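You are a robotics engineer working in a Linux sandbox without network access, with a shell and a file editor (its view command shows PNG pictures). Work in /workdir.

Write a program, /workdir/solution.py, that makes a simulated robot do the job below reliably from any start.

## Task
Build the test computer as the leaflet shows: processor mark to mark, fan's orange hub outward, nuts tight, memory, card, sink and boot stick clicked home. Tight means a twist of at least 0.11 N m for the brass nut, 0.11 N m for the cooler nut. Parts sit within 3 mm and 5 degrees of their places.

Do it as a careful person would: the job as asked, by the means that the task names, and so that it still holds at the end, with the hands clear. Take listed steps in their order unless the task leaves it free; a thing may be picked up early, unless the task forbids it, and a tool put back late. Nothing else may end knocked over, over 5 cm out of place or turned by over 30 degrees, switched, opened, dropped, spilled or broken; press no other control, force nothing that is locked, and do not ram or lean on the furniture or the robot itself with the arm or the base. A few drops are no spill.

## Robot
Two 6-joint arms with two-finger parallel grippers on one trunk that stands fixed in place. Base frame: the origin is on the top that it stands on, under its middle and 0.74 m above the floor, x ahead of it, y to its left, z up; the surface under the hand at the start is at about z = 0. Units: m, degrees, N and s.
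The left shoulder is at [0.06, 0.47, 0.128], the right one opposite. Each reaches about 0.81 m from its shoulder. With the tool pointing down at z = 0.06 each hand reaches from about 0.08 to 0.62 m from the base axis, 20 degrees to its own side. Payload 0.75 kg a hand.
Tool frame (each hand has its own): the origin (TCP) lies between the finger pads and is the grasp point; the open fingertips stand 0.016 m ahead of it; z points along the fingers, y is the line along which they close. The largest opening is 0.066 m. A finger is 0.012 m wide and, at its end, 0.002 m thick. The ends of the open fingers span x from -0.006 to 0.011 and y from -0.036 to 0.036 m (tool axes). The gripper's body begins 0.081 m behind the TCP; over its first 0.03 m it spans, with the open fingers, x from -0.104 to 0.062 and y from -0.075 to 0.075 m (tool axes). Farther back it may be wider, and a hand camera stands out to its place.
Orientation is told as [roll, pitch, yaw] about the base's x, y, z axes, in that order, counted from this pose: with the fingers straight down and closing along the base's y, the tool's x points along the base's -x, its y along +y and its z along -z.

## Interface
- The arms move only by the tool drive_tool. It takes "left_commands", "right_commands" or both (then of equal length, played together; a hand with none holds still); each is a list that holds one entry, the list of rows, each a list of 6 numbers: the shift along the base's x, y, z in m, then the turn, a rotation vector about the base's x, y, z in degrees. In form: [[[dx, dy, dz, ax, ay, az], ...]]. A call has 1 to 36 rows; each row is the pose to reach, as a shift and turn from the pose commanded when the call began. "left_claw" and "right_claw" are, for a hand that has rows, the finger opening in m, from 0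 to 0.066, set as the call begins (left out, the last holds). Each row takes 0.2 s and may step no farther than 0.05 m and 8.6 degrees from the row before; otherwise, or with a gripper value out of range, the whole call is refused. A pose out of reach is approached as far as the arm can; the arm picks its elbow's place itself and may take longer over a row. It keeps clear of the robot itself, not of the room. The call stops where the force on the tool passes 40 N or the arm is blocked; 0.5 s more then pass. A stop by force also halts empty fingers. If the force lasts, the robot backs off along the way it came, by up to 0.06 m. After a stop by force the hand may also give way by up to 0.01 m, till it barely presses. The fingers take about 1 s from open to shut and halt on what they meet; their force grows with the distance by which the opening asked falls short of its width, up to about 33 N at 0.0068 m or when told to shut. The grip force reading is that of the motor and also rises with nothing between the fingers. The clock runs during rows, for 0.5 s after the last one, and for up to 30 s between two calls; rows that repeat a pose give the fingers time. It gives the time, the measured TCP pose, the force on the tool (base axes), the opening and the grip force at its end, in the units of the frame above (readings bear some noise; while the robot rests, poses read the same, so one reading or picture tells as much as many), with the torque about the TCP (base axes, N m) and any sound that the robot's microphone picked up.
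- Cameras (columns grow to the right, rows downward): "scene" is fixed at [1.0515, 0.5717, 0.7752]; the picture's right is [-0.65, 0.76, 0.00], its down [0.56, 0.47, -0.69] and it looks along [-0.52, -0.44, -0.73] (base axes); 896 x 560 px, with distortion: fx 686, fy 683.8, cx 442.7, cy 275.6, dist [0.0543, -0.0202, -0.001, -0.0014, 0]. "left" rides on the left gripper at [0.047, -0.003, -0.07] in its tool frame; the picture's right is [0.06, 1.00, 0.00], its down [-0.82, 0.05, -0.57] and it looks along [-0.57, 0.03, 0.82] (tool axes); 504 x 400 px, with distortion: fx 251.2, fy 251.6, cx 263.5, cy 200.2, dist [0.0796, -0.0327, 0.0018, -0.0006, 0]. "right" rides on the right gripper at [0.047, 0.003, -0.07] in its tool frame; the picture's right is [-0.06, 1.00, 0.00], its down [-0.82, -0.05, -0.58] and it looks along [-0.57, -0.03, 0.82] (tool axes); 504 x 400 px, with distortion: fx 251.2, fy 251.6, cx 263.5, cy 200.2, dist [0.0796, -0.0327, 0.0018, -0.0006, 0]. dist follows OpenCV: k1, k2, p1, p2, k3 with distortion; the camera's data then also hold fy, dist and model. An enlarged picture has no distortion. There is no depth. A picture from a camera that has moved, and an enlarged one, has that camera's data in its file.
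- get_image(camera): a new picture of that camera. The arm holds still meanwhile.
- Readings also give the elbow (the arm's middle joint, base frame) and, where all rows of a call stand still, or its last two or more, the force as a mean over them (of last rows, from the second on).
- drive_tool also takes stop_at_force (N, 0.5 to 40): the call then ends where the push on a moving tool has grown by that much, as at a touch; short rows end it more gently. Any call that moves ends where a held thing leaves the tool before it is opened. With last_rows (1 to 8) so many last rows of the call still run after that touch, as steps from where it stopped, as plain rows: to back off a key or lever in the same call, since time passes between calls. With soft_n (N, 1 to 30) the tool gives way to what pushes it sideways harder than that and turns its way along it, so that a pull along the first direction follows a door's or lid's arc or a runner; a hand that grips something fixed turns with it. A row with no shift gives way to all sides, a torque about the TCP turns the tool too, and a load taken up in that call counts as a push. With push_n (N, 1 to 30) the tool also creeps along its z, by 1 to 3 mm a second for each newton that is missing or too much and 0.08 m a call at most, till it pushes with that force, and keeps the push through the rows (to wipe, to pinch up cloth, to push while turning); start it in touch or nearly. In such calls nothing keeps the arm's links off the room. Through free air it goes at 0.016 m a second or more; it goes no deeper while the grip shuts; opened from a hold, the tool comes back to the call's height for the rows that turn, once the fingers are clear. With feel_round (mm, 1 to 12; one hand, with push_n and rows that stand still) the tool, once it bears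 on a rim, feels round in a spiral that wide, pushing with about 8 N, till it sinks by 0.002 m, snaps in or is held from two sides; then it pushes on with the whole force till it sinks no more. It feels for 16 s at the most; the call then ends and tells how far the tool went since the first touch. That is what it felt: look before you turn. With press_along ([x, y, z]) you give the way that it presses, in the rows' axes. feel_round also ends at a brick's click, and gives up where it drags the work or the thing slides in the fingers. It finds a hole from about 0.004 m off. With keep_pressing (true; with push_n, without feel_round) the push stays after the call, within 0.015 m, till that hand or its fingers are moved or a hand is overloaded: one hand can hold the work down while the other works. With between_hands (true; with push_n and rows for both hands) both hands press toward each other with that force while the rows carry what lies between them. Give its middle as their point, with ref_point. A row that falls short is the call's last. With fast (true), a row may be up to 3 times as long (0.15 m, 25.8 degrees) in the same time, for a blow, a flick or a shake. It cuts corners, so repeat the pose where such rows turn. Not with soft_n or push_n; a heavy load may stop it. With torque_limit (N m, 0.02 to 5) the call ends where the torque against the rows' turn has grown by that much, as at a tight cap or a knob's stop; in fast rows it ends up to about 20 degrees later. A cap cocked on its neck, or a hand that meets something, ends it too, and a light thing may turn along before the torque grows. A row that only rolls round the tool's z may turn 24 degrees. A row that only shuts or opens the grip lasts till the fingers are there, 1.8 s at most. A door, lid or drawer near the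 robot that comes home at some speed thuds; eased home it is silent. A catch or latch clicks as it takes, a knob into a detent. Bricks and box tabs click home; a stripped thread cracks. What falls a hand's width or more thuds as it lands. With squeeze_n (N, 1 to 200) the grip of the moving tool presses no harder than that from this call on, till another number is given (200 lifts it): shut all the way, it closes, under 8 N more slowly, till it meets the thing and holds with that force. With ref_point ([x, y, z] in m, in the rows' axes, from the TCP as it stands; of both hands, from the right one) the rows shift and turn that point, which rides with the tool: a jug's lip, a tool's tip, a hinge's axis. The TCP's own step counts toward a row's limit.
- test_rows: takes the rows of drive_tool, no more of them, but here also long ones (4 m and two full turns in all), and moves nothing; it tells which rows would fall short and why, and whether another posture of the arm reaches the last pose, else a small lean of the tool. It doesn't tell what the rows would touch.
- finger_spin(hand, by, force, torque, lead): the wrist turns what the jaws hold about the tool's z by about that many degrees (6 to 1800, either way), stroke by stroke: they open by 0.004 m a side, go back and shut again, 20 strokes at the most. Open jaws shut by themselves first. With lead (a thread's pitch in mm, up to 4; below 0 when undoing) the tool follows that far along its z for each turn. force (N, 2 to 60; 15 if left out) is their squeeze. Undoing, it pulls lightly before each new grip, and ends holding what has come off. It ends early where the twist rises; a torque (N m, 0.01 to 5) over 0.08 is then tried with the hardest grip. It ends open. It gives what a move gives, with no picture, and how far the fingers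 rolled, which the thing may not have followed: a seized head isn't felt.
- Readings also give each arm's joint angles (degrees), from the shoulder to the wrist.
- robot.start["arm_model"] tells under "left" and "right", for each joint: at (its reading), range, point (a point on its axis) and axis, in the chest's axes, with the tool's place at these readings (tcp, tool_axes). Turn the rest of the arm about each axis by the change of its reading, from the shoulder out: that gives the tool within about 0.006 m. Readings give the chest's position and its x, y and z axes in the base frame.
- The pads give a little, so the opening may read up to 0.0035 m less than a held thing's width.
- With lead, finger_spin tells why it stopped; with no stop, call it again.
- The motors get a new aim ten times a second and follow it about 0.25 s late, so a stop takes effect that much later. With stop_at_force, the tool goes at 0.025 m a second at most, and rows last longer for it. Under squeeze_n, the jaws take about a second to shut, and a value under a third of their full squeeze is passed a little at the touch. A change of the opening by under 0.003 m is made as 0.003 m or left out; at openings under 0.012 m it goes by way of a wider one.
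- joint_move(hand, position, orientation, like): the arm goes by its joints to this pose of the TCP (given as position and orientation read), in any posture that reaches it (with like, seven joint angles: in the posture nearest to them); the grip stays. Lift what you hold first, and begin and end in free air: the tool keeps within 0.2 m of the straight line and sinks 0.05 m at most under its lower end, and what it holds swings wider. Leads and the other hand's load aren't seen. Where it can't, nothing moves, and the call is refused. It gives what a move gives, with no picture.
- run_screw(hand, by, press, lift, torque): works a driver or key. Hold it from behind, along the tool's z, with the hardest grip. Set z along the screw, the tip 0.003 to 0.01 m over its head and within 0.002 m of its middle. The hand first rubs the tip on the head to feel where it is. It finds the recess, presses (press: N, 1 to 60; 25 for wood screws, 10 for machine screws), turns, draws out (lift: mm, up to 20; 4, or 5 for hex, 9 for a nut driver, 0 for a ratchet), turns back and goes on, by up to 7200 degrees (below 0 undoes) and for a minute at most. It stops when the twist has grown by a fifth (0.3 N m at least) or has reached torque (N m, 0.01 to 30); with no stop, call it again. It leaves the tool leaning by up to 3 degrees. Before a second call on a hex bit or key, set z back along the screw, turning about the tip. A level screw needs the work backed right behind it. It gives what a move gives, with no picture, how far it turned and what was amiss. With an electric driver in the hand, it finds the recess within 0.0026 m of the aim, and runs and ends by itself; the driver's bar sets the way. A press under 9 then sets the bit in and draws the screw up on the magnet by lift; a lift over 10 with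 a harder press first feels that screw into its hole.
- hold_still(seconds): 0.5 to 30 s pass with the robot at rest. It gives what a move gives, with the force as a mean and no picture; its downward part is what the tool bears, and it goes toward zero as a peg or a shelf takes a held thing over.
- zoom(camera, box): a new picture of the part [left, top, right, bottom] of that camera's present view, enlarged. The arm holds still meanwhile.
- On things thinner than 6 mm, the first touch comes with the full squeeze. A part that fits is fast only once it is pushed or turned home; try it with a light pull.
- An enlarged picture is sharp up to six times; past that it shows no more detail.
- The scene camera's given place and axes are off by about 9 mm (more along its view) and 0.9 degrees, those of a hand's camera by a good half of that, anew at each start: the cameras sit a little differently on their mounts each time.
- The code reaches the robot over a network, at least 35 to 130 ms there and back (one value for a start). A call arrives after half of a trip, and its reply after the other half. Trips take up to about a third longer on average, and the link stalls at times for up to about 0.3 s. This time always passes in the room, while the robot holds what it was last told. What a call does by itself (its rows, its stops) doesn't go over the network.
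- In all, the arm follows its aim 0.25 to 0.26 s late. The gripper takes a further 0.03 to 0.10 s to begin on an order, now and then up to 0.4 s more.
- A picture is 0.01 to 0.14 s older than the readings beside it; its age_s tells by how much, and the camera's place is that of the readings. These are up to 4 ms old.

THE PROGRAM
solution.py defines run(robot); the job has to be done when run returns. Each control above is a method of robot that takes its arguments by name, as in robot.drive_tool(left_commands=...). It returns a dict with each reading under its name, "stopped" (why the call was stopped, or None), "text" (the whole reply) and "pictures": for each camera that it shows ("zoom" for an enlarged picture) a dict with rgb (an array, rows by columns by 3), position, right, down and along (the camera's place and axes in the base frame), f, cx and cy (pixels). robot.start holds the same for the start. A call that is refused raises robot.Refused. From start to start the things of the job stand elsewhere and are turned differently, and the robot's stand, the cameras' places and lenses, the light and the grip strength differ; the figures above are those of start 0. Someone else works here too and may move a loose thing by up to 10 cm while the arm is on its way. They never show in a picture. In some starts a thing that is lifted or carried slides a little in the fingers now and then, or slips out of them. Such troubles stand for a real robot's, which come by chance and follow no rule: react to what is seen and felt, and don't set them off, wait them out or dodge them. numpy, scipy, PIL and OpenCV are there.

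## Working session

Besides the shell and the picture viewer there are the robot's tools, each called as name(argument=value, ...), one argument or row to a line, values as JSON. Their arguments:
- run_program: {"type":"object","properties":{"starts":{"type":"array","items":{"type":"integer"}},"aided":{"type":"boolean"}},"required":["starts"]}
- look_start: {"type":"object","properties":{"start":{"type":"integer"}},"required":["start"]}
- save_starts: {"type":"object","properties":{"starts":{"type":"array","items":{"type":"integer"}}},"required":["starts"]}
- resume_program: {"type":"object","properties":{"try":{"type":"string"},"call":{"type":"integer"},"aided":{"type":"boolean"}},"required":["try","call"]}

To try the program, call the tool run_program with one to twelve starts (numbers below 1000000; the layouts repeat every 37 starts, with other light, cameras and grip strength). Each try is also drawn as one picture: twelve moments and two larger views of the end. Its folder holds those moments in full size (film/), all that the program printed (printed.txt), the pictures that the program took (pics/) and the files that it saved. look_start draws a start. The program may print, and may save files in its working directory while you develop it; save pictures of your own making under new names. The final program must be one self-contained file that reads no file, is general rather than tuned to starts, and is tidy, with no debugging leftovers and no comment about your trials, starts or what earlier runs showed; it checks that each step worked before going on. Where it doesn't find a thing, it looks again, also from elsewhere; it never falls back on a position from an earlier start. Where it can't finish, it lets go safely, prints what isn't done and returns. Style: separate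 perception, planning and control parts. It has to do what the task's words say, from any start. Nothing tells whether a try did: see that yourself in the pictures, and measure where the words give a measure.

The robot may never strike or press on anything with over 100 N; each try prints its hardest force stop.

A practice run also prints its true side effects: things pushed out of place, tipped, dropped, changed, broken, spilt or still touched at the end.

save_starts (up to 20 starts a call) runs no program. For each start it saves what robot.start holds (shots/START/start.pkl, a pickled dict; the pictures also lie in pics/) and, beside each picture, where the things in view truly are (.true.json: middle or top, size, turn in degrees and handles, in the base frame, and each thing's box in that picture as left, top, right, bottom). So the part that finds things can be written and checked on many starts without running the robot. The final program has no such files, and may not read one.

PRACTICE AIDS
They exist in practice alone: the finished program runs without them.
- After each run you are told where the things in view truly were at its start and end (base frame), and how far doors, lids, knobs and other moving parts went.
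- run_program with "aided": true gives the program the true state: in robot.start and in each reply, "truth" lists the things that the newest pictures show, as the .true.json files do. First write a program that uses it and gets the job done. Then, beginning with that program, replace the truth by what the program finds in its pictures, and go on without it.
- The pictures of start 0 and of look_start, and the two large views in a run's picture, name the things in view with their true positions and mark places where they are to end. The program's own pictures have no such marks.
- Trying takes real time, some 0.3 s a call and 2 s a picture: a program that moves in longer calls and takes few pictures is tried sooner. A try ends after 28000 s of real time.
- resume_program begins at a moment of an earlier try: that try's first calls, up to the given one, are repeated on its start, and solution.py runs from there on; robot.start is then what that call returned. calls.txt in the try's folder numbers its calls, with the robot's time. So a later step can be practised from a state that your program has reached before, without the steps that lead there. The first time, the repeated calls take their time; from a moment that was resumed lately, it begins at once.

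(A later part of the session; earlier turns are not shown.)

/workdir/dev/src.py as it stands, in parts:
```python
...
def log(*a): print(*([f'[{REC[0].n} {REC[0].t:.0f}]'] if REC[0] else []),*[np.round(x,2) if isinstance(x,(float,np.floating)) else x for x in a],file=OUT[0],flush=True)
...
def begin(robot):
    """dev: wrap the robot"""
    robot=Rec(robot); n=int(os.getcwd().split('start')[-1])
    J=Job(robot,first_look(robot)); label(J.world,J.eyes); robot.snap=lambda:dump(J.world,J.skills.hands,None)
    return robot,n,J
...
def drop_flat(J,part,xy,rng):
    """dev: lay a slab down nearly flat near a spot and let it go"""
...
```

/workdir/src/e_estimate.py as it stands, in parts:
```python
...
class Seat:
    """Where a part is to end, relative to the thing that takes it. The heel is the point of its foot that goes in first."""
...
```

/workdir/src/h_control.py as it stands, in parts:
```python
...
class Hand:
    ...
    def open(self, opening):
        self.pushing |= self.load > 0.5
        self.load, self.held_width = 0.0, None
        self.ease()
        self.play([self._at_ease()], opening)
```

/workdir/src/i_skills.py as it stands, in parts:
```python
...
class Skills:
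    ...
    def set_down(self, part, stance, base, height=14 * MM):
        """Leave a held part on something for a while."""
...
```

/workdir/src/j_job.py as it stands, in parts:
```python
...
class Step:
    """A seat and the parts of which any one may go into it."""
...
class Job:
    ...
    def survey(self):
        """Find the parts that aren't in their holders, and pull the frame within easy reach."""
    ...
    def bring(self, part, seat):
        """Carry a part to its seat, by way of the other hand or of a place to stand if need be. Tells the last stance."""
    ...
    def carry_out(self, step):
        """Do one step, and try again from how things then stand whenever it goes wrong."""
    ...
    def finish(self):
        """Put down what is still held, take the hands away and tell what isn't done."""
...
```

```bash
cd /workdir; cat src/f_eyes.py; sed -n 120,267p src/e_estimate.py
```

```text
# ======================================================================================
# Perception: taking pictures and finding the things in them
# ======================================================================================

JOSTLED = spread((0.5, 0.5, 0.05), (0.02, 0.02, 0.2))
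SHOVED = spread((45, 45, 0.05), (0.02, 0.02, 8))
ASTRAY = spread((3, 3, 2), (4, 4, 6))
TUMBLED = spread((4, 4, 4), (9, 9, 10))
TILTS = np.array([0 * X] + [rot(Z * turn * DEG) @ X * tilt * DEG for tilt in (8, 18, 30, 45) for turn in range(0, 360, 45)])
BENCH_LOW, BENCH_HIGH = np.array([-0.33, -0.56]), np.array([0.22, 0.56])


def first_look(robot):
    """The readings and the pictures once the arms have come to rest."""
    readings = robot.hold_still(seconds=2)
    return {**readings, "pictures": {name: robot.get_image(camera=name)["pictures"][name] for name in ("scene", *SIDES)}}


class Eyes:
    """Takes pictures and lets them correct the estimate."""

    def __init__(self, robot, world, start):
        self.robot, self.world, self.estimate = robot, world, world.estimate
        cameras = {"scene": world.scene, **{name: arm.camera for name, arm in world.arms.items()}}
        self.plain = {name: View(start["pictures"][name], camera) for name, camera in cameras.items()}

    def view(self, name, points=None, closest=6.0):
        """A picture from the scene camera or a hand's, enlarged on some points if they are given."""
        plain = self.plain[name]
        size, middle = plain.size, plain.size / 2
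        if points is not None:
            plain.pose = plain.camera.pose
            pixels = plain.project(points)[0]
            size = plain.size * np.clip(1.1 * (np.ptp(pixels, axis=0) / plain.size).max(), 1 / closest, 1)
            middle = np.clip((pixels.min(axis=0) + pixels.max(axis=0)) / 2, size / 2, plain.size - size / 2)
        box = np.round(np.r_[middle - size / 2, middle + size / 2]).astype(int).tolist()
        for _ in range(3):
            picture = self.robot.zoom(camera=name, box=box)["pictures"]["zoom"]
            crept = 0 if name == "scene" else self.world.arms[name].read_camera(picture)
            note("crept", crept / MM) if crept > 0.6 * MM else None
            if crept < 1.2 * MM:
                break
        return View(picture, plain.camera)

    def close_up(self, name, shape, places, margin=0.025):
        corners = np.concatenate([carry(place, shape.corners) for place in places])
        return self.view(name, np.concatenate([corners + margin * way for way in (X, -X, Y, -Y)]))

    def occluders(self, view, things):
        bodies = self.world.bodies(things) + [(PLINTH, arm.shoulder.pose) for arm in self.world.arms.values()]
        for arm in self.world.arms.values():
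            own = view.camera is arm.camera
            bodies += hand_bodies(arm.tool.pose, arm.opening)[:4] if own else arm.bodies()
        return bodies

    def match(self, view, root, things, effort=1):
        view.pose = view.camera.pose
        trace = tracer(view, [thing.body for thing in things], self.occluders(view, things))
        points = trace(at(), 8, 100).points
        centre = points.mean(axis=0) if len(points) else root.pose[:3, 3]
        return fit(view, trace, centre, self.estimate.doubt(root, view.camera, centre), effort)

    def measure(self, view, root, things=None, slack=None, effort=1, least=0.45):
        """Fit things that hang together with root, which may have moved by slack. Tells whether they were seen."""
        things = self.world.family(root) if things is None else things
        if slack is not None:
            self.estimate.loosen(root, slack)
        found = self.match(view, root, things, effort)
        seen = found.count >= 25 and found.support >= least and found.surprise < 7
        note("measure", view, root, things, found, seen)
        if seen:
            self.estimate.update(root, view.camera, found)
        elif slack is not None:
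            self.estimate.loosen(root, -slack)
        view.pose = view.camera.pose
        return seen

    def measure_fingers(self, view, arm, effort=1):
        """Learn where the camera sits on the hand from the fingers in its picture."""
        view.pose, centre = arm.camera.pose, arm.tool.pose[:3, 3]
        found = fit(view, finger_tracer(view, arm.tool.pose, arm.opening), centre,
                    self.estimate.doubt(arm.tool, arm.camera, centre), effort)
        note("fingers", view, arm.tool, [], found, found.support > 0.6)
        if found.support > 0.6:
            found.information /= 4
            self.estimate.update(arm.tool, arm.camera, found)
        return found.support > 0.6

    def fixtures(self, without=()):
        """The trays and what stands untouched in their holders."""
        world = self.world
        return [world.table] + [thing for thing in world.things[2:]
                                if thing.known and thing.parent is world.table and thing not in without and not thing.moved]

    def bearings(self, view, base, part):
        """Fit what is round a part's place on a base. Tells whether that was seen."""
        world = self.world
        if base is world.table:
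            return self.measure(view, base, self.fixtures([part]))
        on_frame = [thing for thing in world.family(world.frame) if thing is not part]
        on_board = [thing for thing in on_frame if world.board in thing.lineage()]
        seen = bool(on_board) and self.measure(view, world.board, on_board, least=0.36)
        if base is world.frame:
            self.estimate.loosen(world.board, JOSTLED * bool(on_board))
            seen |= self.measure(view, base, [thing for thing in on_frame if thing not in on_board])
        return seen

    def inspect(self, camera, part, base, slack=None, places=(), effort=1, least=0.45):
        """One picture of a part, of other places for it and of what is round them. Tells what of it was seen."""
        view = self.close_up(camera, part.shape, (part.pose, *places), 0.025 if effort < 5 else 0.06)
        placed = base is not None and self.bearings(view, base, part)
        return placed, self.measure(view, part, slack=slack, effort=effort, least=least)

    def find_frame(self):
        """Find the frame anew in the scene camera's view, even if it has been moved."""
        frame = self.world.frame
        view = self.close_up("scene", frame.shape, [frame.pose], 0.06)
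        return any(self.measure(view, frame, slack=slack, effort=effort, least=0.5) for slack, effort in ((16 * JOSTLED, 3), (SHOVED, 12)))

    def confirm(self, camera, part, slack=World.RESTING):
        """Whether a part that no hand holds is seen about where it is thought to be."""
        self.estimate.loosen(self.world.frame, JOSTLED)
        return self.inspect(camera, part, part.parent, slack)[1] or self.inspect(camera, part, part.parent, ASTRAY, effort=3)[1]

    def guesses(self, clues, part, near, reach, fallen):
        """Poses that a view suggests for a part within reach of a point. Fallen parts may lie any way."""
        kind, spacing = part.kind, np.clip(part.kind.size / 3.5, 3.5 * MM, 12 * MM)
        spots = np.array(list(product(*map(np.arange, BENCH_LOW, BENCH_HIGH, [spacing] * 2))))
        spots = spots[np.linalg.norm(spots - near[:2], axis=1) < reach]
        attitudes = [axes for axes in kind.attitudes if fallen or not kind.stands or axes[2, 2] > 0.99]
        relief = Relief(self.world.bodies([part]), BENCH_LOW, BENCH_HIGH)
        if kind.stands and not fallen:
            spots = spots[relief.under(spots) < (TRAY_RIM + 1) * MM]
        found = likely_places(clues, relief, part.shape, attitudes, TILTS if fallen else TILTS[:1], spots, 10 if fallen else 8)
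        across, up = 0.7 * spacing / MM, max(0.5 * spacing / MM, 2.5) if fallen else 1
        doubt = spread((across, across, up), (8, 8, 10) if fallen else (1, 1, 10))
        haunts = part.haunts + [place for last in part.haunts[-1:] for place in landings(relief, part.shape, last)]
        return found + [place for place in haunts if np.linalg.norm(place[:2, 3] - near[:2]) < reach + kind.size], doubt

    def spot(self, camera, view, parts, near, reach, fallen=False, ruled_out=()):
        """Look in a view for parts whose places aren't known, but not at points that have been ruled out."""
        if not parts:
            return
        clues = Clues(view, self.occluders(view, []))
        for other in self.world.parts:
            if other.known and any(other.kind.size == part.kind.size for part in parts):
                clues.explain(other.body)
        for part in parts:
            last = part.pose
            guesses, doubt = self.guesses(clues, part, near, reach, fallen)
            guesses = [place for place in guesses if all(
                np.linalg.norm(carry(place, part.kind.middle) - point) > 0.012 for point in ruled_out)]
            if self.pick_out(camera, clues, part, guesses, doubt):
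                part.known, part.moved = True, part.moved or np.abs(part.pose - last)[:3, 3].max() > 3 * MM
                clues.explain(part.body)
            else:
                part.local = last

    def sight_of(self, camera, part):
        """A picture of where a part seems to lie, with the camera's place put right by the things round it."""
        view = self.close_up(camera, part.shape, [part.pose], 0.045)
        self.measure(view, self.world.table, self.fixtures([part]))
        self.measure(view, self.world.frame, slack=JOSTLED)
        return Clues(view, self.occluders(view, [part]))

    def locate(self, part, sights):
        """Settle from several pictures how a part lies. Tells whether they bear it out."""
        def merit(found):
            """A nut looks much the same either way up, but only one way lets it rest on the ground."""
            points = carry(found.place, part.shape.skin * [0.8, 0.8, 1])
            afloat = abs((points[:, 2] - relief.under(points)).min())
            return found.merit + part.kind.screws * (0.03 * found.place[2, 2] - 0.06 * np.clip(afloat / MM - 1, 0, 2))

        guesses, doubt = [part.pose], TUMBLED + spread(40 * part.kind.size, 0)
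        relief = Relief(self.world.bodies([part]), BENCH_LOW, BENCH_HIGH)
        for sight in sights[:2]:
            guesses += self.guesses(sight, part, part.middle, 0.015 + 0.3 * part.kind.size, True)[0][:6]
        best = max((fit_in_all(sights, part.shape, place, doubt) for place in guesses),
                   key=lambda found: found.merit + 0.03 * found.place[2, 2])
        flips = [turn_about(axis * np.pi, part.kind.middle) for axis in (X, Y, Z) if part.kind.size > 0.04]
        flips += [NUT_FLIP] * part.kind.screws
        best = max([best] + [fit_in_all(sights, part.shape, best.place @ flip, doubt) for flip in flips],
                   key=lambda found: merit(found) - 0.01 * (found is not best))
        place = part.kind.righted(best.place)
        note("locate", part.name, len(guesses), best.support, best.colours, best.witnesses, dd(at(), place))
        self.estimate.attach(part, self.world.table, place, restated(best.doubt + spread(0.7, 0.5), place[:3, :3].T, part.kind.middle))
        miscoloured = best.colours < -0.7 and (best.support < 0.7 or part.kind.screws)
        return best.support + 0.06 * np.clip(best.colours, 0, 1) > 0.52 and not miscoloured and best.witnesses >= 2

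    def pick_out(self, camera, clues, part, guesses, doubt):
        """Fit a part at each guessed pose, and try the best fits in a picture of their own."""
        def put(place, share):
            self.estimate.attach(part, self.world.table, place, restated(doubt * share, place[:3, :3].T, part.kind.middle))

        fits, rivals = [], {other.shape for other in self.world.parts if other.kind.size == part.kind.size}
        for guess in guesses:
            put(guess, 1)
            found = self.match(clues.view, part, [part], 4 if part.kind.size > 0.1 else 2)
            place = found.change @ guess
            colours = {shape: clues.score(shape, place[:3, :3], place[None, :3, 3], 0.2)[0] for shape in rivals}
            note("guess", part.name, np.round(place[:3, 3] / MM), found.support, found.count, colours[part.shape], max(colours.values())) if found.support > 0.45 else None
            coloured = max(colours, key=colours.get) is part.shape and colours[part.shape] > (0.5 if found.count < 150 else -1)
            coloured |= found.count >= 150 and found.support > 0.7 and len(rivals) == 1
            in_view = clues.view.inside(clues.view.project(carry(place, part.shape.corners))[0]).mean() > 0.7
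            if found.count >= 10 and found.support > 0.52 and coloured and in_view:
                fits.append((found.support + 0.1 * colours[part.shape], place))
        for _, place in sorted(fits, key=lambda entry: -entry[0])[:3]:
            put(place, 0.2)
            if self.measure(self.close_up(camera, part.shape, [place], 0.015), part, [part], effort=2, least=0.52):
                return True
        return False

    def tell_apart(self, camera, part):
        """Turn a part into that one of its look-alike poses whose colours suit a picture. Tells whether the picture settles it."""
        view = self.close_up(camera, part.shape, [part.pose], 0.03)
        self.measure(view, part, slack=World.RESTING)
        scores, count = Clues(view, self.occluders(view, [part])).contest(part.shape, [part.pose @ turn for turn in part.kind.twins])
        second, best = np.sort(scores)[-2:]
        note("twins", part.name, camera, scores, count)
        settled = best - second > max(1.2 * count / len(scores), 160)
        if settled and scores.argmax():
            self.estimate.attach(part, part.parent, part.local @ part.kind.twins[scores.argmax()], 4 * World.RESTING)
        return settled
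class Arm:
    """What is believed about one arm, its hand and its camera."""
    WOBBLE, CREEP = spread(0.7, 0.15), spread(0.35, 0.06)

    def __init__(self, name, estimate, stand, start):
        self.name, self.estimate, self.side = name, estimate, SIDES[name]
        self.nominal = shift(SHOULDER * [1, self.side, 1])
        self.shoulder = estimate.add(Node(stand, self.nominal), spread((3, 3, 1.5), (0.2, 0.2, 0.1)))
        self.linkage = estimate.add(Linkage(self.shoulder), np.diag(np.radians([1.2, 0.5, 0.6, 3, 1.3, 2.7]) ** 2))
        self.tool = estimate.add(Node(self.linkage, at()), self.WOBBLE)
        self.mount = inverse(read_tool(start, name)) @ camera_pose(start["pictures"][name])
        self.camera = estimate.add(Node(self.tool, self.mount), spread((4, 4, 6.5), 0.4))
        self.opening, self.tried = WIDEST, []
        self.first_reading, self.skew, self.skew_doubt = read_tool(start, name), np.zeros(6), spread(0.6, 0.1)
        self.read(start)

    @property
    def joints(self):
        return self.linkage.joints

    def read(self, reply):
        self.reading, self.fresh = read_tool(reply, self.name), True
        self._move(read_joints(reply, self.name), self.reading)
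        self.opening = reply[self.name + "_opening"]

    def read_camera(self, picture):
        """The arm may creep on after a call, which the place of its camera shows. Tells by how much it has.
        That place is told with a steady skew in the base's axes, which is learnt from the first picture after each reading."""
        before, tool = self.tool.pose[:3, 3], camera_pose(picture) @ inverse(self.mount)
        rows = np.eye(6) - np.kron(np.eye(2), tool[:3, :3] @ self.first_reading[:3, :3].T)
        if self.fresh:
            miss, cross = np.r_[difference(self.reading, tool)] - rows @ self.skew, self.skew_doubt @ rows.T
            outlying = max(miss @ np.linalg.solve(rows @ cross + self.CREEP, miss) / 4, 1)
            gain = cross @ np.linalg.inv(rows @ cross + outlying * self.CREEP)
            self.skew, self.skew_doubt, self.fresh = self.skew + gain @ miss, self.skew_doubt - gain @ cross.T, False
        self._move(self.joints, motion(-rows @ self.skew, tool[:3, 3]) @ tool)
        return np.linalg.norm(self.tool.pose[:3, 3] - before)

    def _move(self, joints, tool):
        """Take in new readings. What the joint offsets don't explain changes as the arm moves."""
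        joints = refined(joints, inverse(self.nominal) @ tool)
        travel = np.linalg.norm(joints - self.joints)
        if travel > 0.1 * DEG:
            share = np.exp(-travel / (40 * DEG))
            self.estimate.fade(self.tool, share)
            self.estimate.loosen(self.tool, (1 - share ** 2) * self.WOBBLE + spread(0.1, 0.03))
            self.tool.local = between(at(), self.tool.local, share)
        self.linkage.place(joints)

    def joints_for(self, tools):
        """The joint readings at which the tool truly has these poses, and the arm's stretch there."""
        joints, stretch = solve(inverse(self.shoulder.pose) @ tools @ inverse(self.tool.local))
        return joints - self.linkage.offsets, stretch

    def links_at(self, joints):
        base = self.shoulder.pose
        upper, fore, tool = posture(joints + self.linkage.offsets).links
        return base @ upper, base @ fore, base @ tool @ self.tool.local

    def bodies(self, joints=None):
        *links, tool = self.links_at(self.joints if joints is None else joints)
        return hand_bodies(tool, self.opening) + list(zip(LINKS, links))


class World:
    """The arms, the scene camera and the kit. The trays' place on the table is the frame of reference."""
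    RESTING = spread((0.5, 0.5, 0.15), (0.4, 0.4, 0.7))

    def __init__(self, start):
        self.estimate = estimate = Estimate()
        self.table = estimate.add(Thing("trays", trays(), None, at()), spread(0, 0))
        self.stand = estimate.add(Node(self.table, at(-470)), spread((70, 70, 3), (0.2, 0.2, 2)))
        self.scene = estimate.add(Node(self.stand, camera_pose(start["pictures"]["scene"])), spread(9, 0.7))
        self.arms = {name: Arm(name, estimate, self.stand, start) for name in SIDES}
        self.things = [self.table]
        self.leaflet = self._add("leaflet", leaflet(), at())
        self.frame = self._add("frame", frame(), at(), doubt=spread((1, 1, 0.1), (0.05, 0.05, 0.4)))
        self.board = self._part("main board", BOARD, at(67, -320, 19.6))
        self.brass_nuts = [self._part("brass nut", BRASS_NUT) for _ in range(3)]
        self.cooler_nuts = [self._part("cooler nut", COOLER_NUT) for _ in range(2)]
        self.coin = self._part("coin cell", COIN, at(147, 412, 4))
        self.sink = self._part("chipset sink", SINK)
        self.processor = self._part("processor", PROCESSOR, at(83, 235, 12))
        self.contact_frame = self._part("contact frame", CONTACT_FRAME, at(7, 240, 12))
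        self.cooler = self._part("tower cooler", COOLER, at(-90, 375, 4))
        self.fan = self._part("fan", FAN, at(-90, 235, 4))
        self.memory = [self._part("memory stick", MEMORY, at(45, y, 4) @ pose(rot(X * -1.85 * DEG))) for y in (380, 418)]
        self.card = self._part("video card", CARD, at(-113, -340, 4))
        self.boot_stick = self._part("boot stick", BOOT_STICK, at(90, 348, 4))
        self.drives = [self._part("slim drive", DRIVE, at(10, y, 4)) for y in (300, 340)]

    def _add(self, name, shape, place, kind=None, doubt=RESTING):
        self.things.append(self.estimate.add(Thing(name, shape, self.table, place, kind), doubt))
        return self.things[-1]

    def _part(self, name, kind, holder=None):
        """A part that is first looked for in its holder on a tray, if it has one."""
        part = self._add(name, kind.shape, at(60, 320) if holder is None else holder, kind)
        if holder is not None:
            part.holder, part.haunts = holder, [holder]
        part.known = holder is not None
        return part

    @property
    def parts(self):
        return [thing for thing in self.things if thing.kind]

    @property
    def unknown(self):
        return sorted((part for part in self.parts if not part.known), key=lambda part: -part.kind.size)

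    def other(self, arm):
        return next(each for each in self.arms.values() if each is not arm)

    def holder(self, part):
        return next((arm for arm in self.arms.values() if part.parent is arm.tool), None)

    def family(self, root):
        """A node's things: itself and all that rides on it."""
        return [thing for thing in self.things if thing.known and root in thing.lineage()]

    def bodies(self, without=()):
        return [thing.body for thing in self.things if thing.known and thing not in without]

    def obstacles(self, without=()):
        """What the arms keep clear of, the table first."""
        return self.bodies(without) + [(BEHIND_LEAFLET, self.leaflet.pose)]


@dataclass(eq=False)
class Seat:
    """Where a part is to end, relative to the thing that takes it. The heel is the point of its foot that goes in first."""
    base: Thing
    local: np.ndarray
    heel: np.ndarray = field(default_factory=lambda: np.zeros(3))

    @property
    def pose(self):
        return self.base.pose @ self.local

    @property
    def heelward(self):
        return unit(self.pose[:3, :3] @ self.heel)

    def slanted(self, angle, ahead=0.0):
        """The seat for a part whose heel lies somewhat ahead of its place while its other end is still raised."""
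        back = unit(self.heel)
        return replace(self, local=self.local @ shift(-back * ahead) @ turn_about(np.cross(Z, back) * angle, self.heel))
```

```bash
cd /workdir; cat dev/sc2.py; cat dev/sc7.py; ls runs | tail -30; head -20 runs/023_start82/calls.txt; ./lg 023_start82 | grep -n "=====" | tail -9; df -h /workdir | tail -1; python -c "import pyflakes" 
```

```text
from src import *
def world_of(run):
    first=pickle.load(open(f'/workdir/data/first_{run}.pkl','rb'))
    L,J,w=offline([first]); restore(w,J.skills.hands,pickle.load(open(f'/workdir/data/flat_{run}.pkl','rb')))
    return J,w
def settle(w,p,xy,yaw,flip):
    relief=Relief(w.bodies([p]),BENCH_LOW,BENCH_HIGH)
    hx,hz=(p.shape.high-p.shape.low)[[0,2]]/2; t=(p.shape.high-p.shape.low)[1]/2
    gx,gz=np.meshgrid(np.linspace(-hx,hx,41),np.linspace(-hz,hz,41)); pts=np.c_[gx.ravel(),np.full(gx.size,-t*flip),gz.ravel()]
    base=rot(Z*yaw)@rot(X*flip*90*DEG)
    def level(tilt):
        R=rot(np.r_[tilt,0])@base; o=pts@R.T
        return (relief.under(np.r_[xy,0]+o)-o[:,2]).max(),R
    tilt=np.zeros(2); z,R=level(tilt)
    for step in (3,1,.3):
        for _ in range(40):
            c=[(level(tilt+step*DEG*np.array([np.cos(a),np.sin(a)]))[0],a) for a in np.arange(0,6.28,.26)]
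            zz,a=min(c)
            if zz>z-1e-5: break
            tilt=tilt+step*DEG*np.array([np.cos(a),np.sin(a)]); z,R=level(tilt)
    return pose(R,np.r_[xy,z]-R@p.kind.middle),np.degrees(np.linalg.norm(tilt)),z
def plan_view(w,p):
    r=Relief(w.bodies([p]),BENCH_LOW,BENCH_HIGH); im=cv2.applyColorMap(np.clip(r.heights*5000,0,255).astype(np.uint8),cv2.COLORMAP_BONE)
    im=cv2.resize(im,None,fx=3,fy=3,interpolation=cv2.INTER_NEAREST)
    return im,lambda P:np.round((np.asarray(P)[...,:2]-BENCH_LOW)/r.CELL*3).astype(np.int32)
def samples(run,n=40):
    J,w=world_of(run); p=[p for p in w.parts if p.kind in(FAN,DRIVE) and lies_flat(p)][0]; p.known=True
    rng=np.random.default_rng(1); out=[p.pose.copy()]
    while len(out)<n:
        a,b=(np.array([[-90,235],[-240,270]][rng.random()<.3]),np.array([-70,100])) if p.kind is FAN else (np.array([10,[300,340][rng.integers(2)]]),np.array([25,150]))
        xy=(a+(b-a)*rng.random()**1.5+rng.normal(size=2)*35)*MM
        P,tilt,z=settle(w,p,xy,rng.normal()*.5+rng.integers(2)*np.pi,rng.choice([-1,1]))
        if tilt<33 and z<.045 and gap(carry(P,p.shape.skin),[(BEHIND_LEAFLET,w.leaflet.pose)],MM)>0: out.append(P)
    return J,w,p,out
if __name__=='__main__':
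  ims=[]
  for run in('023_start82','023_start93','020_start30'):
    J,w,p,out=samples(run); im,px=plan_view(w,p); res=[]
    for k,P in enumerate(out):
        p.local=P; s=plan_scoop(w,p,P); res.append(-1 if s is None else round(np.degrees(np.arcsin(-s.tools[0][2,2]))))
        col=(255,60,60) if s is None else (60,255,60) if res[-1]<40 else (255,255,0)
        if k<14: cv2.polylines(im,[cv2.convexHull(px(carry(P,p.shape.corners)))],True,col,2 if k==0 else 1)
        cv2.circle(im,tuple(px(p.middle).tolist()),4,col,-1)
    print(run,res,np.mean(np.array(res)>0))
    ims.append(im[px([0,0])[1]:px([0,.47])[1]][::-1,:px([.2,0])[0]])
  save(tile(ims,3)[::1,::1],'t')
from src import *
from sc2 import *
for run in('023_start82','020_start30','023_start93'):
    J,w,p,out=samples(run,16); res=[]
    for P in out:
        p.local=P; t=time.process_time()
        try: c=round(plan_scoop(w,p).cost)
        except Trouble: c=None
        t1=time.process_time(); s=plan_shove(w,p)
        res.append((c,round(t1-t,1))+((round(s[0].cost),(s[1][:2]/MM).round().tolist(),round(plan_scoop(w,p,s[1]-STAND_OFF*unit(s[1])).cost),round(time.process_time()-t1)) if s else (round(time.process_time()-t1),)))
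    print(run,res)
020_start27
020_start28
020_start29
020_start30
020_start31
021_start30
022_start569
022_start606
022_start643
022_start680
022_start717
022_start754
022_start791
022_start828
023_start32
023_start33
023_start34
023_start35
023_start75
023_start77
023_start79
023_start82
023_start83
023_start86
023_start91
023_start93
024_start109
024_start112
024_start130
024_start146
1 2.6 s hold_still
2 2.7 s get_image
3 2.8 s get_image
4 2.8 s get_image
5 6.6 s drive_tool
6 7.4 s joint_move
7 11.6 s drive_tool
8 12.4 s joint_move
9 12.4 s zoom
10 12.7 s zoom
11 13.0 s zoom
12 13.3 s zoom
13 13.6 s zoom
14 13.9 s zoom
15 14.2 s zoom
16 14.5 s zoom
17 14.8 s zoom
18 15.1 s zoom
19 18.2 s drive_tool
20 18.3 s zoom
120:[798 1320] ===== 10 fan
172:[946 1953] ===== 11 memory stick
184:[1014 2038] ===== 12 memory stick
196:[1080 2125] ===== 13 video card
202:[1115 2158] ===== 14 brass nut on the post
214:[1184 2275] ===== 15 boot stick
227:[1234 2334] ===== 16 slim drive
233:[1263 2366] ===== 17 slim drive
239:[1289 2392] ===== end
/dev/vda        252G   17G   65G  20% /Traceback (most recent call last):
  File "<string>", line 1, in <module>
    import pyflakes
ModuleNotFoundError: No module named 'pyflakes'
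```

```bash
cd /workdir; ./lg 023_start82 | awk '/===== 10/,/===== 11/' | head -40; sed -n 60,140p src/b_models.py
```

```text
[798 1320] ===== 10 fan
[799 1320] twins fan scene [-244. 244.] 244
[799 1320] ROUTE fan [('l', 4, 0), ('l', 2, 0), ('r', 4, 30), ('r', 3, 30)] False
[808 1336] grip fan 24.1 25.0 32.7
[810 1338] taken [-0.29 -0.21 -4.2 ] 24.1 [ 1.3 0.6 0.1 -0.4 0.8 -0. ]
[811 1344] STOPPED stopped in row 22 (left hand): the held thing left the tool; the commanded pose is now the measured one
[811 1344] TEXT heard: thud | stopped in row 22 (left hand): the held thing left the tool; the commanded pose is now the measured one
fan: it slipped out of the left hand
[811 1344] TROUBLE Dropped('it slipped out of the left hand') 
[821 1368] locate fan 13 0.9 0.78 3 [-106.7 163.6 24.4 90. 2.1 2.1]
[821 1368] SWING left 36.08 [-106.7 163.6 24.4 90. 2.1 2.1] [-167.1 160.8 51.8 71.3 -68. 71.2] [-0.42 -0.02 -0.91] [-0.42 -0.02 -0.91]
[827 1411] swung [-0.6 -0.41 -1.49] [-3.8 3.99 -1.72] 0.0
[837 1427] locate fan 7 0.85 1.07 3 [-113.6 161.8 24.2 90. 0.6 0.7]
[837 1427] SWING left 29.68 [-113.6 161.8 24.2 90. 0.6 0.7] [-174.1 160.9 51.7 69.9 -68.9 69.9] [-0.42 -0.01 -0.91] [-0.42 -0.01 -0.91]
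[843 1466] swung [ 0.56 -0.04 0. ] [ 0.8 -0.79 2. ] 0.0
[853 1480] locate fan 11 0.89 1.05 3 [-124.6 163.1 24.3 90. 1.9 2. ]
[853 1480] SWING left 29.08 [-124.6 163.1 24.3 90. 1.9 2. ] [-185.1 160.5 51.7 71.1 -68.1 71.1] [-0.57 -0.02 -0.82] [-0.57 -0.02 -0.82]
[859 1521] swung [-0.04 -0.16 1.35] [-2.81 2.3 0.98] 0.0
[869 1535] locate fan 13 0.9 1.11 3 [-129. 83.5 24.2 -90. -2.1 2. ]
[869 1535] SWING left 31.97 [-129. 83.5 24.2 -90. -2.1 2. ] [-189.5 80.7 51.6 -67.4 -70.5 -67.4] [-0.42 -0.02 -0.91] [-0.42 -0.02 -0.91]
[874 1574] swung [ 0.13 -0.82 0.34] [ 5.11 -5.89 -0.26] 0.0
[884 1586] locate fan 13 0.9 1.08 3 [-140.1 164.1 24.2 90. 2.8 2.9]
fan: no room to raise the fan
[884 1586] TROUBLE Trouble('no room to raise the fan') 
[893 1639] locate fan 13 0.91 0.95 3 [-140. 164.1 24.2 90. 2.8 2.9]
fan: no room to raise the fan
[893 1639] TROUBLE Trouble('no room to raise the fan') 
[903 1695] locate fan 13 0.91 0.9 3 [-140. 164.1 24.2 90. 2.8 2.9]
fan: no room to raise the fan
[903 1695] TROUBLE Trouble('no room to raise the fan') 
[913 1751] locate fan 13 0.91 0.89 3 [-140. 164.2 24.3 90. 2.8 2.9]
fan: no room to raise the fan
[913 1751] TROUBLE Trouble('no room to raise the fan') 
[923 1810] locate fan 13 0.91 0.9 3 [-140. 164.1 24.2 90. 2.8 2.9]
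fan: no room to raise the fan
[923 1810] TROUBLE Trouble('no room to raise the fan') 
[933 1865] locate fan 13 0.92 0.92 3 [-140. 164.1 24.2 90. 2.8 2.9]
fan: no room to raise the fan
[933 1865] TROUBLE Trouble('no room to raise the fan') 
[943 1918] locate fan 13 0.92 0.89 3 [-140. 164.1 24.2 90. 2.8 2.9]
    solids = [box((-420, 225), (-590, 590), (-20, 0), MAT, False)]
    for side in (1, -1):
        ys = sorted(side * np.array(TRAY_Y))
        solids += [box(TRAY_X, ys, (0, TRAY_FLOOR), GREY)] + walls(TRAY_X, ys, (TRAY_FLOOR, TRAY_RIM), 2.8, GREY)
    holders = [((-90, 235), (44, 16), 14, 3), ((-90, 375), (20.8, 20.8), 9.5, 2.5), ((90, 348), (4.6, 8.5), 14, 2),
               ((10, 300), (38.5, 8.3), 25, 2.8), ((10, 340), (38.5, 8.3), 25, 2.8), ((147, 412), (3.6, 12.1), 11.3, 1.8),
               ((45, 380), (70, 6.7), 18, 2.8), ((45, 418), (70, 6.7), 18, 2.8)]
    for centre, half, top, wall in holders:
        solids += pocket(centre, half, (TRAY_FLOOR, top), wall, 0.9, SLATE, SLATE)
    solids += [box(about(7 + x, 2.2), about(240, 28.2), (TRAY_FLOOR, 12), SLATE) for x in (-11.3, 11.3)]
    solids += [box(about(83, 11), about(235, 11), (TRAY_FLOOR, 12), SLATE, False),
               box((-117, -109), about(-340, 48), (TRAY_FLOOR, 12), SLATE, False),
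               box((-100, -84.5), about(-335, 75), (TRAY_FLOOR, 16), SLATE, False)]
    solids += [box((-8, 142), about(y, 6), (TRAY_FLOOR, 17.8), SLATE, False) for y in (-390, -235)]
    return Shape(solids)


def leaflet():
    face = [[x + back, y, z] for x, z in ((-150, 0), (-270, 285)) for y in (-213, 213) for back in (0, -3)]
    return Shape([Solid(np.array(face, float), WHITE, False), box((-335, -150), (-213, 213), (0, 4), WHITE, False)])


def frame():
    solids = [bevelled((-105, 105), (-165, 165), (4, 12), ALLOY, 1.5),
              box(about(POST[0], 5.8), about(POST[1], 5.8), (12, 138), ALLOY), stud(*POST, 138, 147)]
    solids += [rod(centre, 4.5, (12, 24), BRASS, sides=6) for centre in BOARD_STUDS + STANDOFFS]
    solids += [stud(*centre, 24, 33) for centre in BOARD_STUDS]
    for centre in BAYS:
        solids += pocket(centre, (39, 8.9), (12, 47), 3.5, 1.7, (68, 66, 65), (68, 66, 65))
    return Shape(solids)


def board():
    solids = [box((-95.4, 95.8), (-114.8, 114.8), (-1.6, 0), DARK_BLUE), box((-92, 94), (-90, 90), (-0.1, 0.01), BLUE),
              spot(-80, -100, 2.4, 0, HOLE), spot(82, 100, 2.4, 0, HOLE),
              patch([(43.8, -40.2), (60.2, -40.2), (60.2, -23.9)], 0, YELLOW),
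              box((-58, -48), (-64.2, -30.2), (0, 8.3), WHITE), box((-34.5, 45), (90, 113.6), (0, 31), (160, 160, 160)),
              box(about(20, 19), about(0, 19), (0, 2.7), (80, 80, 82)), box(about(20, 16), about(0, 16), (0, 2.75), BRASS),
              box(about(79, 10), about(45, 15), (0, 1.15), (90, 90, 92))]
    solids += [spot(x, y, 2.85, 0.02, BLACK, 1.4) for x, y in ((-81.3, -82.9), (-81.3, 82.9), (84.2, 82.9))]
    solids += [box(about(-28, 4), about(11 * index, 4), (0, 4.4), (70, 70, 72)) for index in range(-3, 4)]
    solids += [rod((12 + 11 * index, 82), 3.2, (0, 7.8), STEEL, sides=12) for index in range(-3, 4)]
    solids += brackets((20, 0), (22.25, 22.25), (11.3, 11.3), 3, 4.7, BLACK)
    solids += brackets((79, 45), (14.4, 20.4), (6.5, 12.5), 2.2, 5, WHITE)
    solids += pocket((-80, 20), (3.85, 47.7), (0, 9.3), 2.9, 1.2, WHITE)
    solids += pocket((83, -45.5), (4.3, 8.3), (0, 11.3), 1.8, 0.9, (150, 155, 170), (30, 40, 120))
    solids += pocket((83, -5), (4.1, 12.5), (0, 10.1), 2.2, 0.9, BLACK)
    for centre in COOLER_STUDS:
        solids += [rod(centre, 4.45, (0, 15), BLACK), stud(*centre, 15, 25.3)]
    for index, centre in enumerate(MEMORY_SLOTS):
        solids += pocket(centre, (69.5, 3.6), (0, 7.2), 2.65, 1.1, BLACK if index % 2 else WHITE)
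        solids += [box(about(centre[0] + end, 1.8), about(centre[1], 2.9), (0, 11), WHITE) for end in (-71.2, 71.2)]
    return Shape(solids)


def nut(colour):
    return Shape([rod((0, 0), 7.87, (2.9, 12.9), colour, sides=24), rod((0, 0), 4.5, (0, 2.9), colour, exact=False),
                  spot(0, 0, 2.1, 12.9, tuple(0.35 * np.array(colour)))])


def coin():
    return Shape([rod((0, 10), 10, (-1.6, 1.6), STEEL, axis=0, sides=32)])


def sink():
    fins = [box((-12, 12), about(y, 0.68), (2, 17), BRASS) for y in np.linspace(-17.35, 17.35, 10)]
    return Shape(fins + [box((-12, 12), (-18, 18), (0, 2), BRASS)])


def processor():
    return Shape([box(about(0, 18.8), about(0, 18.8), (0, 1.25), GREEN),
                  box(about(0, 16.45), about(0, 16.45), (1.25, 4.65), PALE),
                  patch([(15.9, -15.9), (3, -15.9), (15.9, -3)], 4.65, YELLOW)])


def contact_frame():
    return Shape(walls(about(0, 28), about(0, 28), (0, 6.5), 5.45, RED))


def cooler():
    solids = [box((-40, 40), (-20, 20), (30, 105.5), (120, 120, 120)), box((-40, 40), (-20, 20), (105.5, 106.1), PALE),
```

```bash
cd /workdir; cat > solution.py <<'EOF'
import sys; sys.path.insert(0,'/workdir/dev')
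from src import *
import src
def run(robot):
    robot,n,J=begin(robot); robot.cap=640; src.ATTEMPTS=4
    say=sys.stdout; sys.stdout=OUT[0]; rng=np.random.default_rng(n); w=J.world
    try:
        J.survey()
        log('===== cooler'); st=J.bring(w.cooler,Seat(w.frame,at(-25,-90,12))); J.skills.set_down(w.cooler,st,w.frame)
        spots=[(-100,165),(-85,290),(-40,165),(-115,110)]
        for k in range(3):
            log('===== fan',k); drop_flat(J,w.fan,np.array(spots[(n+k)%4])+rng.normal(size=2)*8,rng)
            J.carry_out(Step('fan',[w.fan],Seat(w.table,w.fan.holder)))
            J.seated.pop(w.fan,None)
        J.finish()
    except TimeUp: log('TIME UP')
    except Exception: log('FAILED',__import__('traceback').format_exc()[-900:])
    finally: sys.stdout=say
EOF
python - <<'EOF'
import json,glob
for n in range(20):
    T=json.load(open(f'/workdir/shots/{n}/pics/000_scene.true.json'))['things']; F=next(t for t in T if t['name']=='test frame')
    o=[]
    for nm in('cooler fan','tower cooler'):
        t=next(t for t in T if t['name']==nm); o.append([round((t['centre'][i]-F['centre'][i])*1000) for i in(0,1)])
    print(n,[round(x,3) for x in F['centre'][:2]],o)
EOF
timeout 300 ./py dev/dry.py 5
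```

```text
0 [0.5, 0.04] [[-218, 273], [-90, 375]]
1 [0.45, -0.06] [[-258, 279], [-90, 375]]
2 [0.4, 0.04] [[-192, 261], [-90, 375]]
3 [0.45, -0.06] [[-90, 235], [-100, 333]]
4 [0.45, -0.06] [[-90, 235], [-90, 375]]
5 [0.45, -0.06] [[-243, 277], [-90, 375]]
6 [0.497, -0.02] [[-93, 234], [-95, 374]]
7 [0.5, -0.01] [[-90, 235], [-90, 375]]
8 [0.45, 0.04] [[-254, 271], [-90, 375]]
9 [0.451, -0.051] [[-88, 236], [-86, 375]]
10 [0.4, -0.06] [[-90, 235], [-90, 375]]
11 [0.446, -0.049] [[-90, 235], [-90, 375]]
12 [0.5, 0.04] [[-90, 235], [-90, 375]]
13 [0.45, -0.06] [[-90, 235], [-97, 420]]
14 [0.45, -0.06] [[-90, 235], [-90, 375]]
15 [0.45, -0.06] [[-90, 235], [-90, 375]]
16 [0.45, -0.06] [[-90, 235], [-90, 375]]
17 [0.45, -0.06] [[-217, 282], [-90, 375]]
18 [0.45, -0.06] [[-90, 235], [-90, 375]]
19 [0.45, -0.06] [[-90, 235], [-90, 375]]
The brass nut is down, and the fingers slip on it at a twist of about 0.30 N m.
The brass nut is down, and the fingers slip on it at a twist of about 0.30 N m.
The cooler nut is down, and the fingers slip on it at a twist of about 0.30 N m.
The cooler nut is down, and the fingers slip on it at a twist of about 0.30 N m.
The brass nut is down, and the fingers slip on it at a twist of about 0.30 N m.
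5 0:r2r2 0s T[2] | 1:l3l4r1r1+r2r1 3s | 2:l2l4 1s | 3:l2l2r2r3a 1s | 4:l6l1l3l8+l3l8 8s | 5:l2l4r3r3+r3r3 3s | 6:l3l5r4r3+r4r3 15s | 7:l2l3r1r2+r2r2 1s | 8:l3l4 2s | 9:l3l4r6r2+r6r2 17s | 10:l1l3r5r7+r5r7 3s | 11:l4l2r2r4a 1s | 12:l4l2r2r3a 1s | 13:r1r2 0s T[4] | 14:l3l2 1s | 15:l3l1r1r3a 1s | 16:l1l4 0s | 17:l1l2 0s RSS 236
```

run_program(
  starts=[78,81,84,163],
)

```text
start 78: the program ran to its end; ended at 383 s after 152 calls; force stops 0; side effects: none; picture: runs/025_start78/film.png
truly, at the start (base frame, m): test frame middle [0.45, -0.06, 0.074], turned 90.0 degrees; main board middle [0.517, -0.38, 0.035], turned 90.0 degrees; coin cell middle [0.597, 0.352, 0.014], turned 90.0 degrees; test processor middle [0.533, 0.175, 0.014], turned 90.0 degrees; contact frame middle [0.457, 0.18, 0.015], turned 90.0 degrees; tower cooler middle [0.36, 0.315, 0.058], turned 90.0 degrees; cooler fan middle [0.36, 0.175, 0.044], turned 90.0 degrees; slim drive middle [0.46, 0.24, 0.054], turned 90.0 degrees; slim drive middle [0.46, 0.28, 0.054], turned 90.0 degrees; brass nut middle [0.595, 0.162, 0.011], turned 90.0 degrees; brass nut middle [0.595, 0.199, 0.011], turned 90.0 degrees; chipset sink middle [0.54, 0.24, 0.013], turned 90.0 degrees; cooler nut middle [0.597, 0.244, 0.011], turned -149.0 degrees; cooler nut middle [0.595, 0.31, 0.011], turned 90.0 degrees; memory stick middle [0.495, 0.321, 0.024], turned 90.0 degrees; memory stick middle [0.495, 0.359, 0.024], turned 90.0 degrees
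truly, at the end (base frame, m): test frame middle [0.422, -0.044, 0.074], turned 90.0 degrees; main board middle [0.517, -0.38, 0.035], turned 90.0 degrees; coin cell middle [0.597, 0.352, 0.014], turned 90.0 degrees; test processor middle [0.533, 0.175, 0.014], turned 90.0 degrees; contact frame middle [0.449, 0.182, 0.019], turned 91.0 degrees; tower cooler middle [0.397, -0.136, 0.066], turned 90.0 degrees; cooler fan middle [0.391, 0.117, 0.025], turned -26.0 degrees; slim drive middle [0.46, 0.24, 0.054], turned 90.0 degrees; slim drive middle [0.46, 0.28, 0.054], turned 90.0 degrees; brass nut middle [0.595, 0.162, 0.011], turned 90.0 degrees; brass nut middle [0.595, 0.199, 0.011], turned 90.0 degrees; chipset sink middle [0.54, 0.24, 0.013], turned 90.0 degrees; cooler nut middle [0.597, 0.244, 0.011], turned -149.0 degrees; cooler nut middle [0.595, 0.31, 0.011], turned 90.0 degrees; memory stick middle [0.495, 0.321, 0.024], turned 90.0 degrees; memory stick middle [0.495, 0.359, 0.024], turned 90.0 degrees

start 81: the program ran to its end; ended at 378 s after 167 calls; force stops 0; side effects: none; picture: runs/025_start81/film.png
truly, at the start (base frame, m): test frame middle [0.5, -0.01, 0.074], turned 90.0 degrees; main board middle [0.567, -0.33, 0.035], turned 90.0 degrees; coin cell middle [0.647, 0.402, 0.014], turned 90.0 degrees; test processor middle [0.583, 0.225, 0.014], turned 90.0 degrees; contact frame middle [0.507, 0.23, 0.015], turned 90.0 degrees; tower cooler middle [0.41, 0.365, 0.058], turned 90.0 degrees; cooler fan middle [0.41, 0.225, 0.044], turned 90.0 degrees; slim drive middle [0.51, 0.29, 0.054], turned 90.0 degrees; slim drive middle [0.51, 0.33, 0.054], turned 90.0 degrees; brass nut middle [0.645, 0.212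, 0.011], turned 90.0 degrees; brass nut middle [0.685, 0.315, 0.007], turned -140.0 degrees; chipset sink middle [0.59, 0.29, 0.013], turned 90.0 degrees; cooler nut middle [0.632, 0.293, 0.011], turned -9.0 degrees; cooler nut middle [0.634, 0.34, 0.011], turned -105.0 degrees; memory stick middle [0.545, 0.371, 0.024], turned 90.0 degrees; memory stick middle [0.545, 0.409, 0.024], turned 90.0 degrees
truly, at the end (base frame, m): test frame middle [0.461, 0.01, 0.074], turned 90.0 degrees; main board middle [0.567, -0.33, 0.035], turned 90.0 degrees; coin cell middle [0.647, 0.402, 0.014], turned 90.0 degrees; test processor middle [0.583, 0.225, 0.014], turned 90.0 degrees; contact frame middle [0.507, 0.23, 0.015], turned 90.0 degrees; tower cooler middle [0.436, -0.079, 0.066], turned 90.0 degrees; cooler fan middle [0.418, 0.302, 0.017], turned -130.0 degrees; slim drive middle [0.51, 0.29, 0.054], turned 90.0 degrees; slim drive middle [0.51, 0.33, 0.054], turned 90.0 degrees; brass nut middle [0.645, 0.212, 0.011], turned 90.0 degrees; brass nut middle [0.685, 0.315, 0.007], turned -140.0 degrees; chipset sink middle [0.59, 0.29, 0.013], turned 90.0 degrees; cooler nut middle [0.632, 0.293, 0.011], turned -9.0 degrees; cooler nut middle [0.634, 0.34, 0.011], turned -105.0 degrees; memory stick middle [0.545, 0.371, 0.024], turned 90.0 degrees; memory stick middle [0.545, 0.409, 0.024], turned 90.0 degrees

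start 84: the program ran to its end; ended at 655 s after 311 calls; force stops 0; side effects: none; picture: runs/025_start84/film.png
truly, at the start (base frame, m): test frame middle [0.4, -0.06, 0.074], turned 90.0 degrees; main board middle [0.467, -0.38, 0.035], turned 90.0 degrees; test processor middle [0.483, 0.175, 0.014], turned 90.0 degrees; contact frame middle [0.407, 0.18, 0.015], turned 90.0 degrees; tower cooler middle [0.31, 0.315, 0.058], turned 90.0 degrees; cooler fan middle [0.31, 0.175, 0.044], turned 90.0 degrees; slim drive middle [0.41, 0.24, 0.054], turned 90.0 degrees; slim drive middle [0.41, 0.28, 0.054], turned 90.0 degrees; brass nut middle [0.545, 0.162, 0.011], turned 90.0 degrees; brass nut middle [0.545, 0.199, 0.011], turned 90.0 degrees; chipset sink middle [0.49, 0.24, 0.013], turned 90.0 degrees; cooler nut middle [0.53, 0.277, 0.011], turned 94.0 degrees; cooler nut middle [0.545, 0.31, 0.011], turned 90.0 degrees; memory stick middle [0.445, 0.321, 0.024], turned 90.0 degrees; memory stick middle [0.445, 0.359, 0.024], turned 90.0 degrees; video card middle [0.301, -0.379, 0.06], turned 90.0 degrees
truly, at the end (base frame, m): test frame middle [0.4, -0.06, 0.074], turned 90.0 degrees; main board middle [0.467, -0.38, 0.035], turned 90.0 degrees; test processor middle [0.483, 0.175, 0.014], turned 90.0 degrees; contact frame middle [0.402, 0.182, 0.019], turned 91.0 degrees; tower cooler middle [0.375, -0.151, 0.066], turned 90.0 degrees; cooler fan middle [0.36, 0.116, 0.026], turned 90.0 degrees; slim drive middle [0.41, 0.24, 0.054], turned 90.0 degrees; slim drive middle [0.41, 0.28, 0.054], turned 90.0 degrees; brass nut middle [0.545, 0.162, 0.011], turned 90.0 degrees; brass nut middle [0.545, 0.199, 0.011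], turned 90.0 degrees; chipset sink middle [0.49, 0.24, 0.013], turned 90.0 degrees; cooler nut middle [0.53, 0.277, 0.011], turned 94.0 degrees; cooler nut middle [0.545, 0.31, 0.011], turned 90.0 degrees; memory stick middle [0.445, 0.321, 0.024], turned 90.0 degrees; memory stick middle [0.445, 0.359, 0.024], turned 90.0 degrees; video card middle [0.301, -0.379, 0.06], turned 90.0 degrees

start 163: the program ran to its end; ended at 139 s after 98 calls; force stops 0; side effects: none; picture: runs/025_start163/film.png
truly, at the start (base frame, m): test frame middle [0.45, -0.06, 0.074], turned 90.0 degrees; main board middle [0.517, -0.38, 0.035], turned 90.0 degrees; coin cell middle [0.597, 0.352, 0.014], turned 90.0 degrees; test processor middle [0.533, 0.175, 0.014], turned 90.0 degrees; contact frame middle [0.457, 0.18, 0.015], turned 90.0 degrees; tower cooler middle [0.36, 0.315, 0.058], turned 90.0 degrees; cooler fan middle [0.36, 0.175, 0.044], turned 90.0 degrees; slim drive middle [0.46, 0.24, 0.054], turned 90.0 degrees; slim drive middle [0.46, 0.28, 0.054], turned 90.0 degrees; brass nut middle [0.595, 0.162, 0.011], turned 90.0 degrees; brass nut middle [0.631, 0.393, 0.007], turned 141.0 degrees; chipset sink middle [0.54, 0.24, 0.013], turned 90.0 degrees; cooler nut middle [0.58, 0.276, 0.011], turned 98.0 degrees; cooler nut middle [0.39, 0.213, 0.011], turned -15.0 degrees; memory stick middle [0.495, 0.321, 0.024], turned 90.0 degrees; memory stick middle [0.495, 0.359, 0.024], turned 90.0 degrees
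truly, at the end (base frame, m): test frame middle [0.415, -0.044, 0.074], turned 90.0 degrees; main board middle [0.517, -0.38, 0.035], turned 90.0 degrees; coin cell middle [0.597, 0.352, 0.014], turned 90.0 degrees; test processor middle [0.533, 0.175, 0.014], turned 90.0 degrees; contact frame middle [0.457, 0.18, 0.015], turned 90.0 degrees; tower cooler middle [0.396, 0.077, 0.072], turned -38.0 degrees; cooler fan middle [0.36, 0.175, 0.044], turned 90.0 degrees; slim drive middle [0.46, 0.24, 0.054], turned 90.0 degrees; slim drive middle [0.46, 0.28, 0.054], turned 90.0 degrees; brass nut middle [0.595, 0.162, 0.011], turned 90.0 degrees; brass nut middle [0.631, 0.393, 0.007], turned 141.0 degrees; chipset sink middle [0.54, 0.24, 0.013], turned 90.0 degrees; cooler nut middle [0.58, 0.276, 0.011], turned 98.0 degrees; cooler nut middle [0.39, 0.213, 0.011], turned -15.0 degrees; memory stick middle [0.495, 0.321, 0.024], turned 90.0 degrees; memory stick middle [0.495, 0.359, 0.024], turned 90.0 degrees
```

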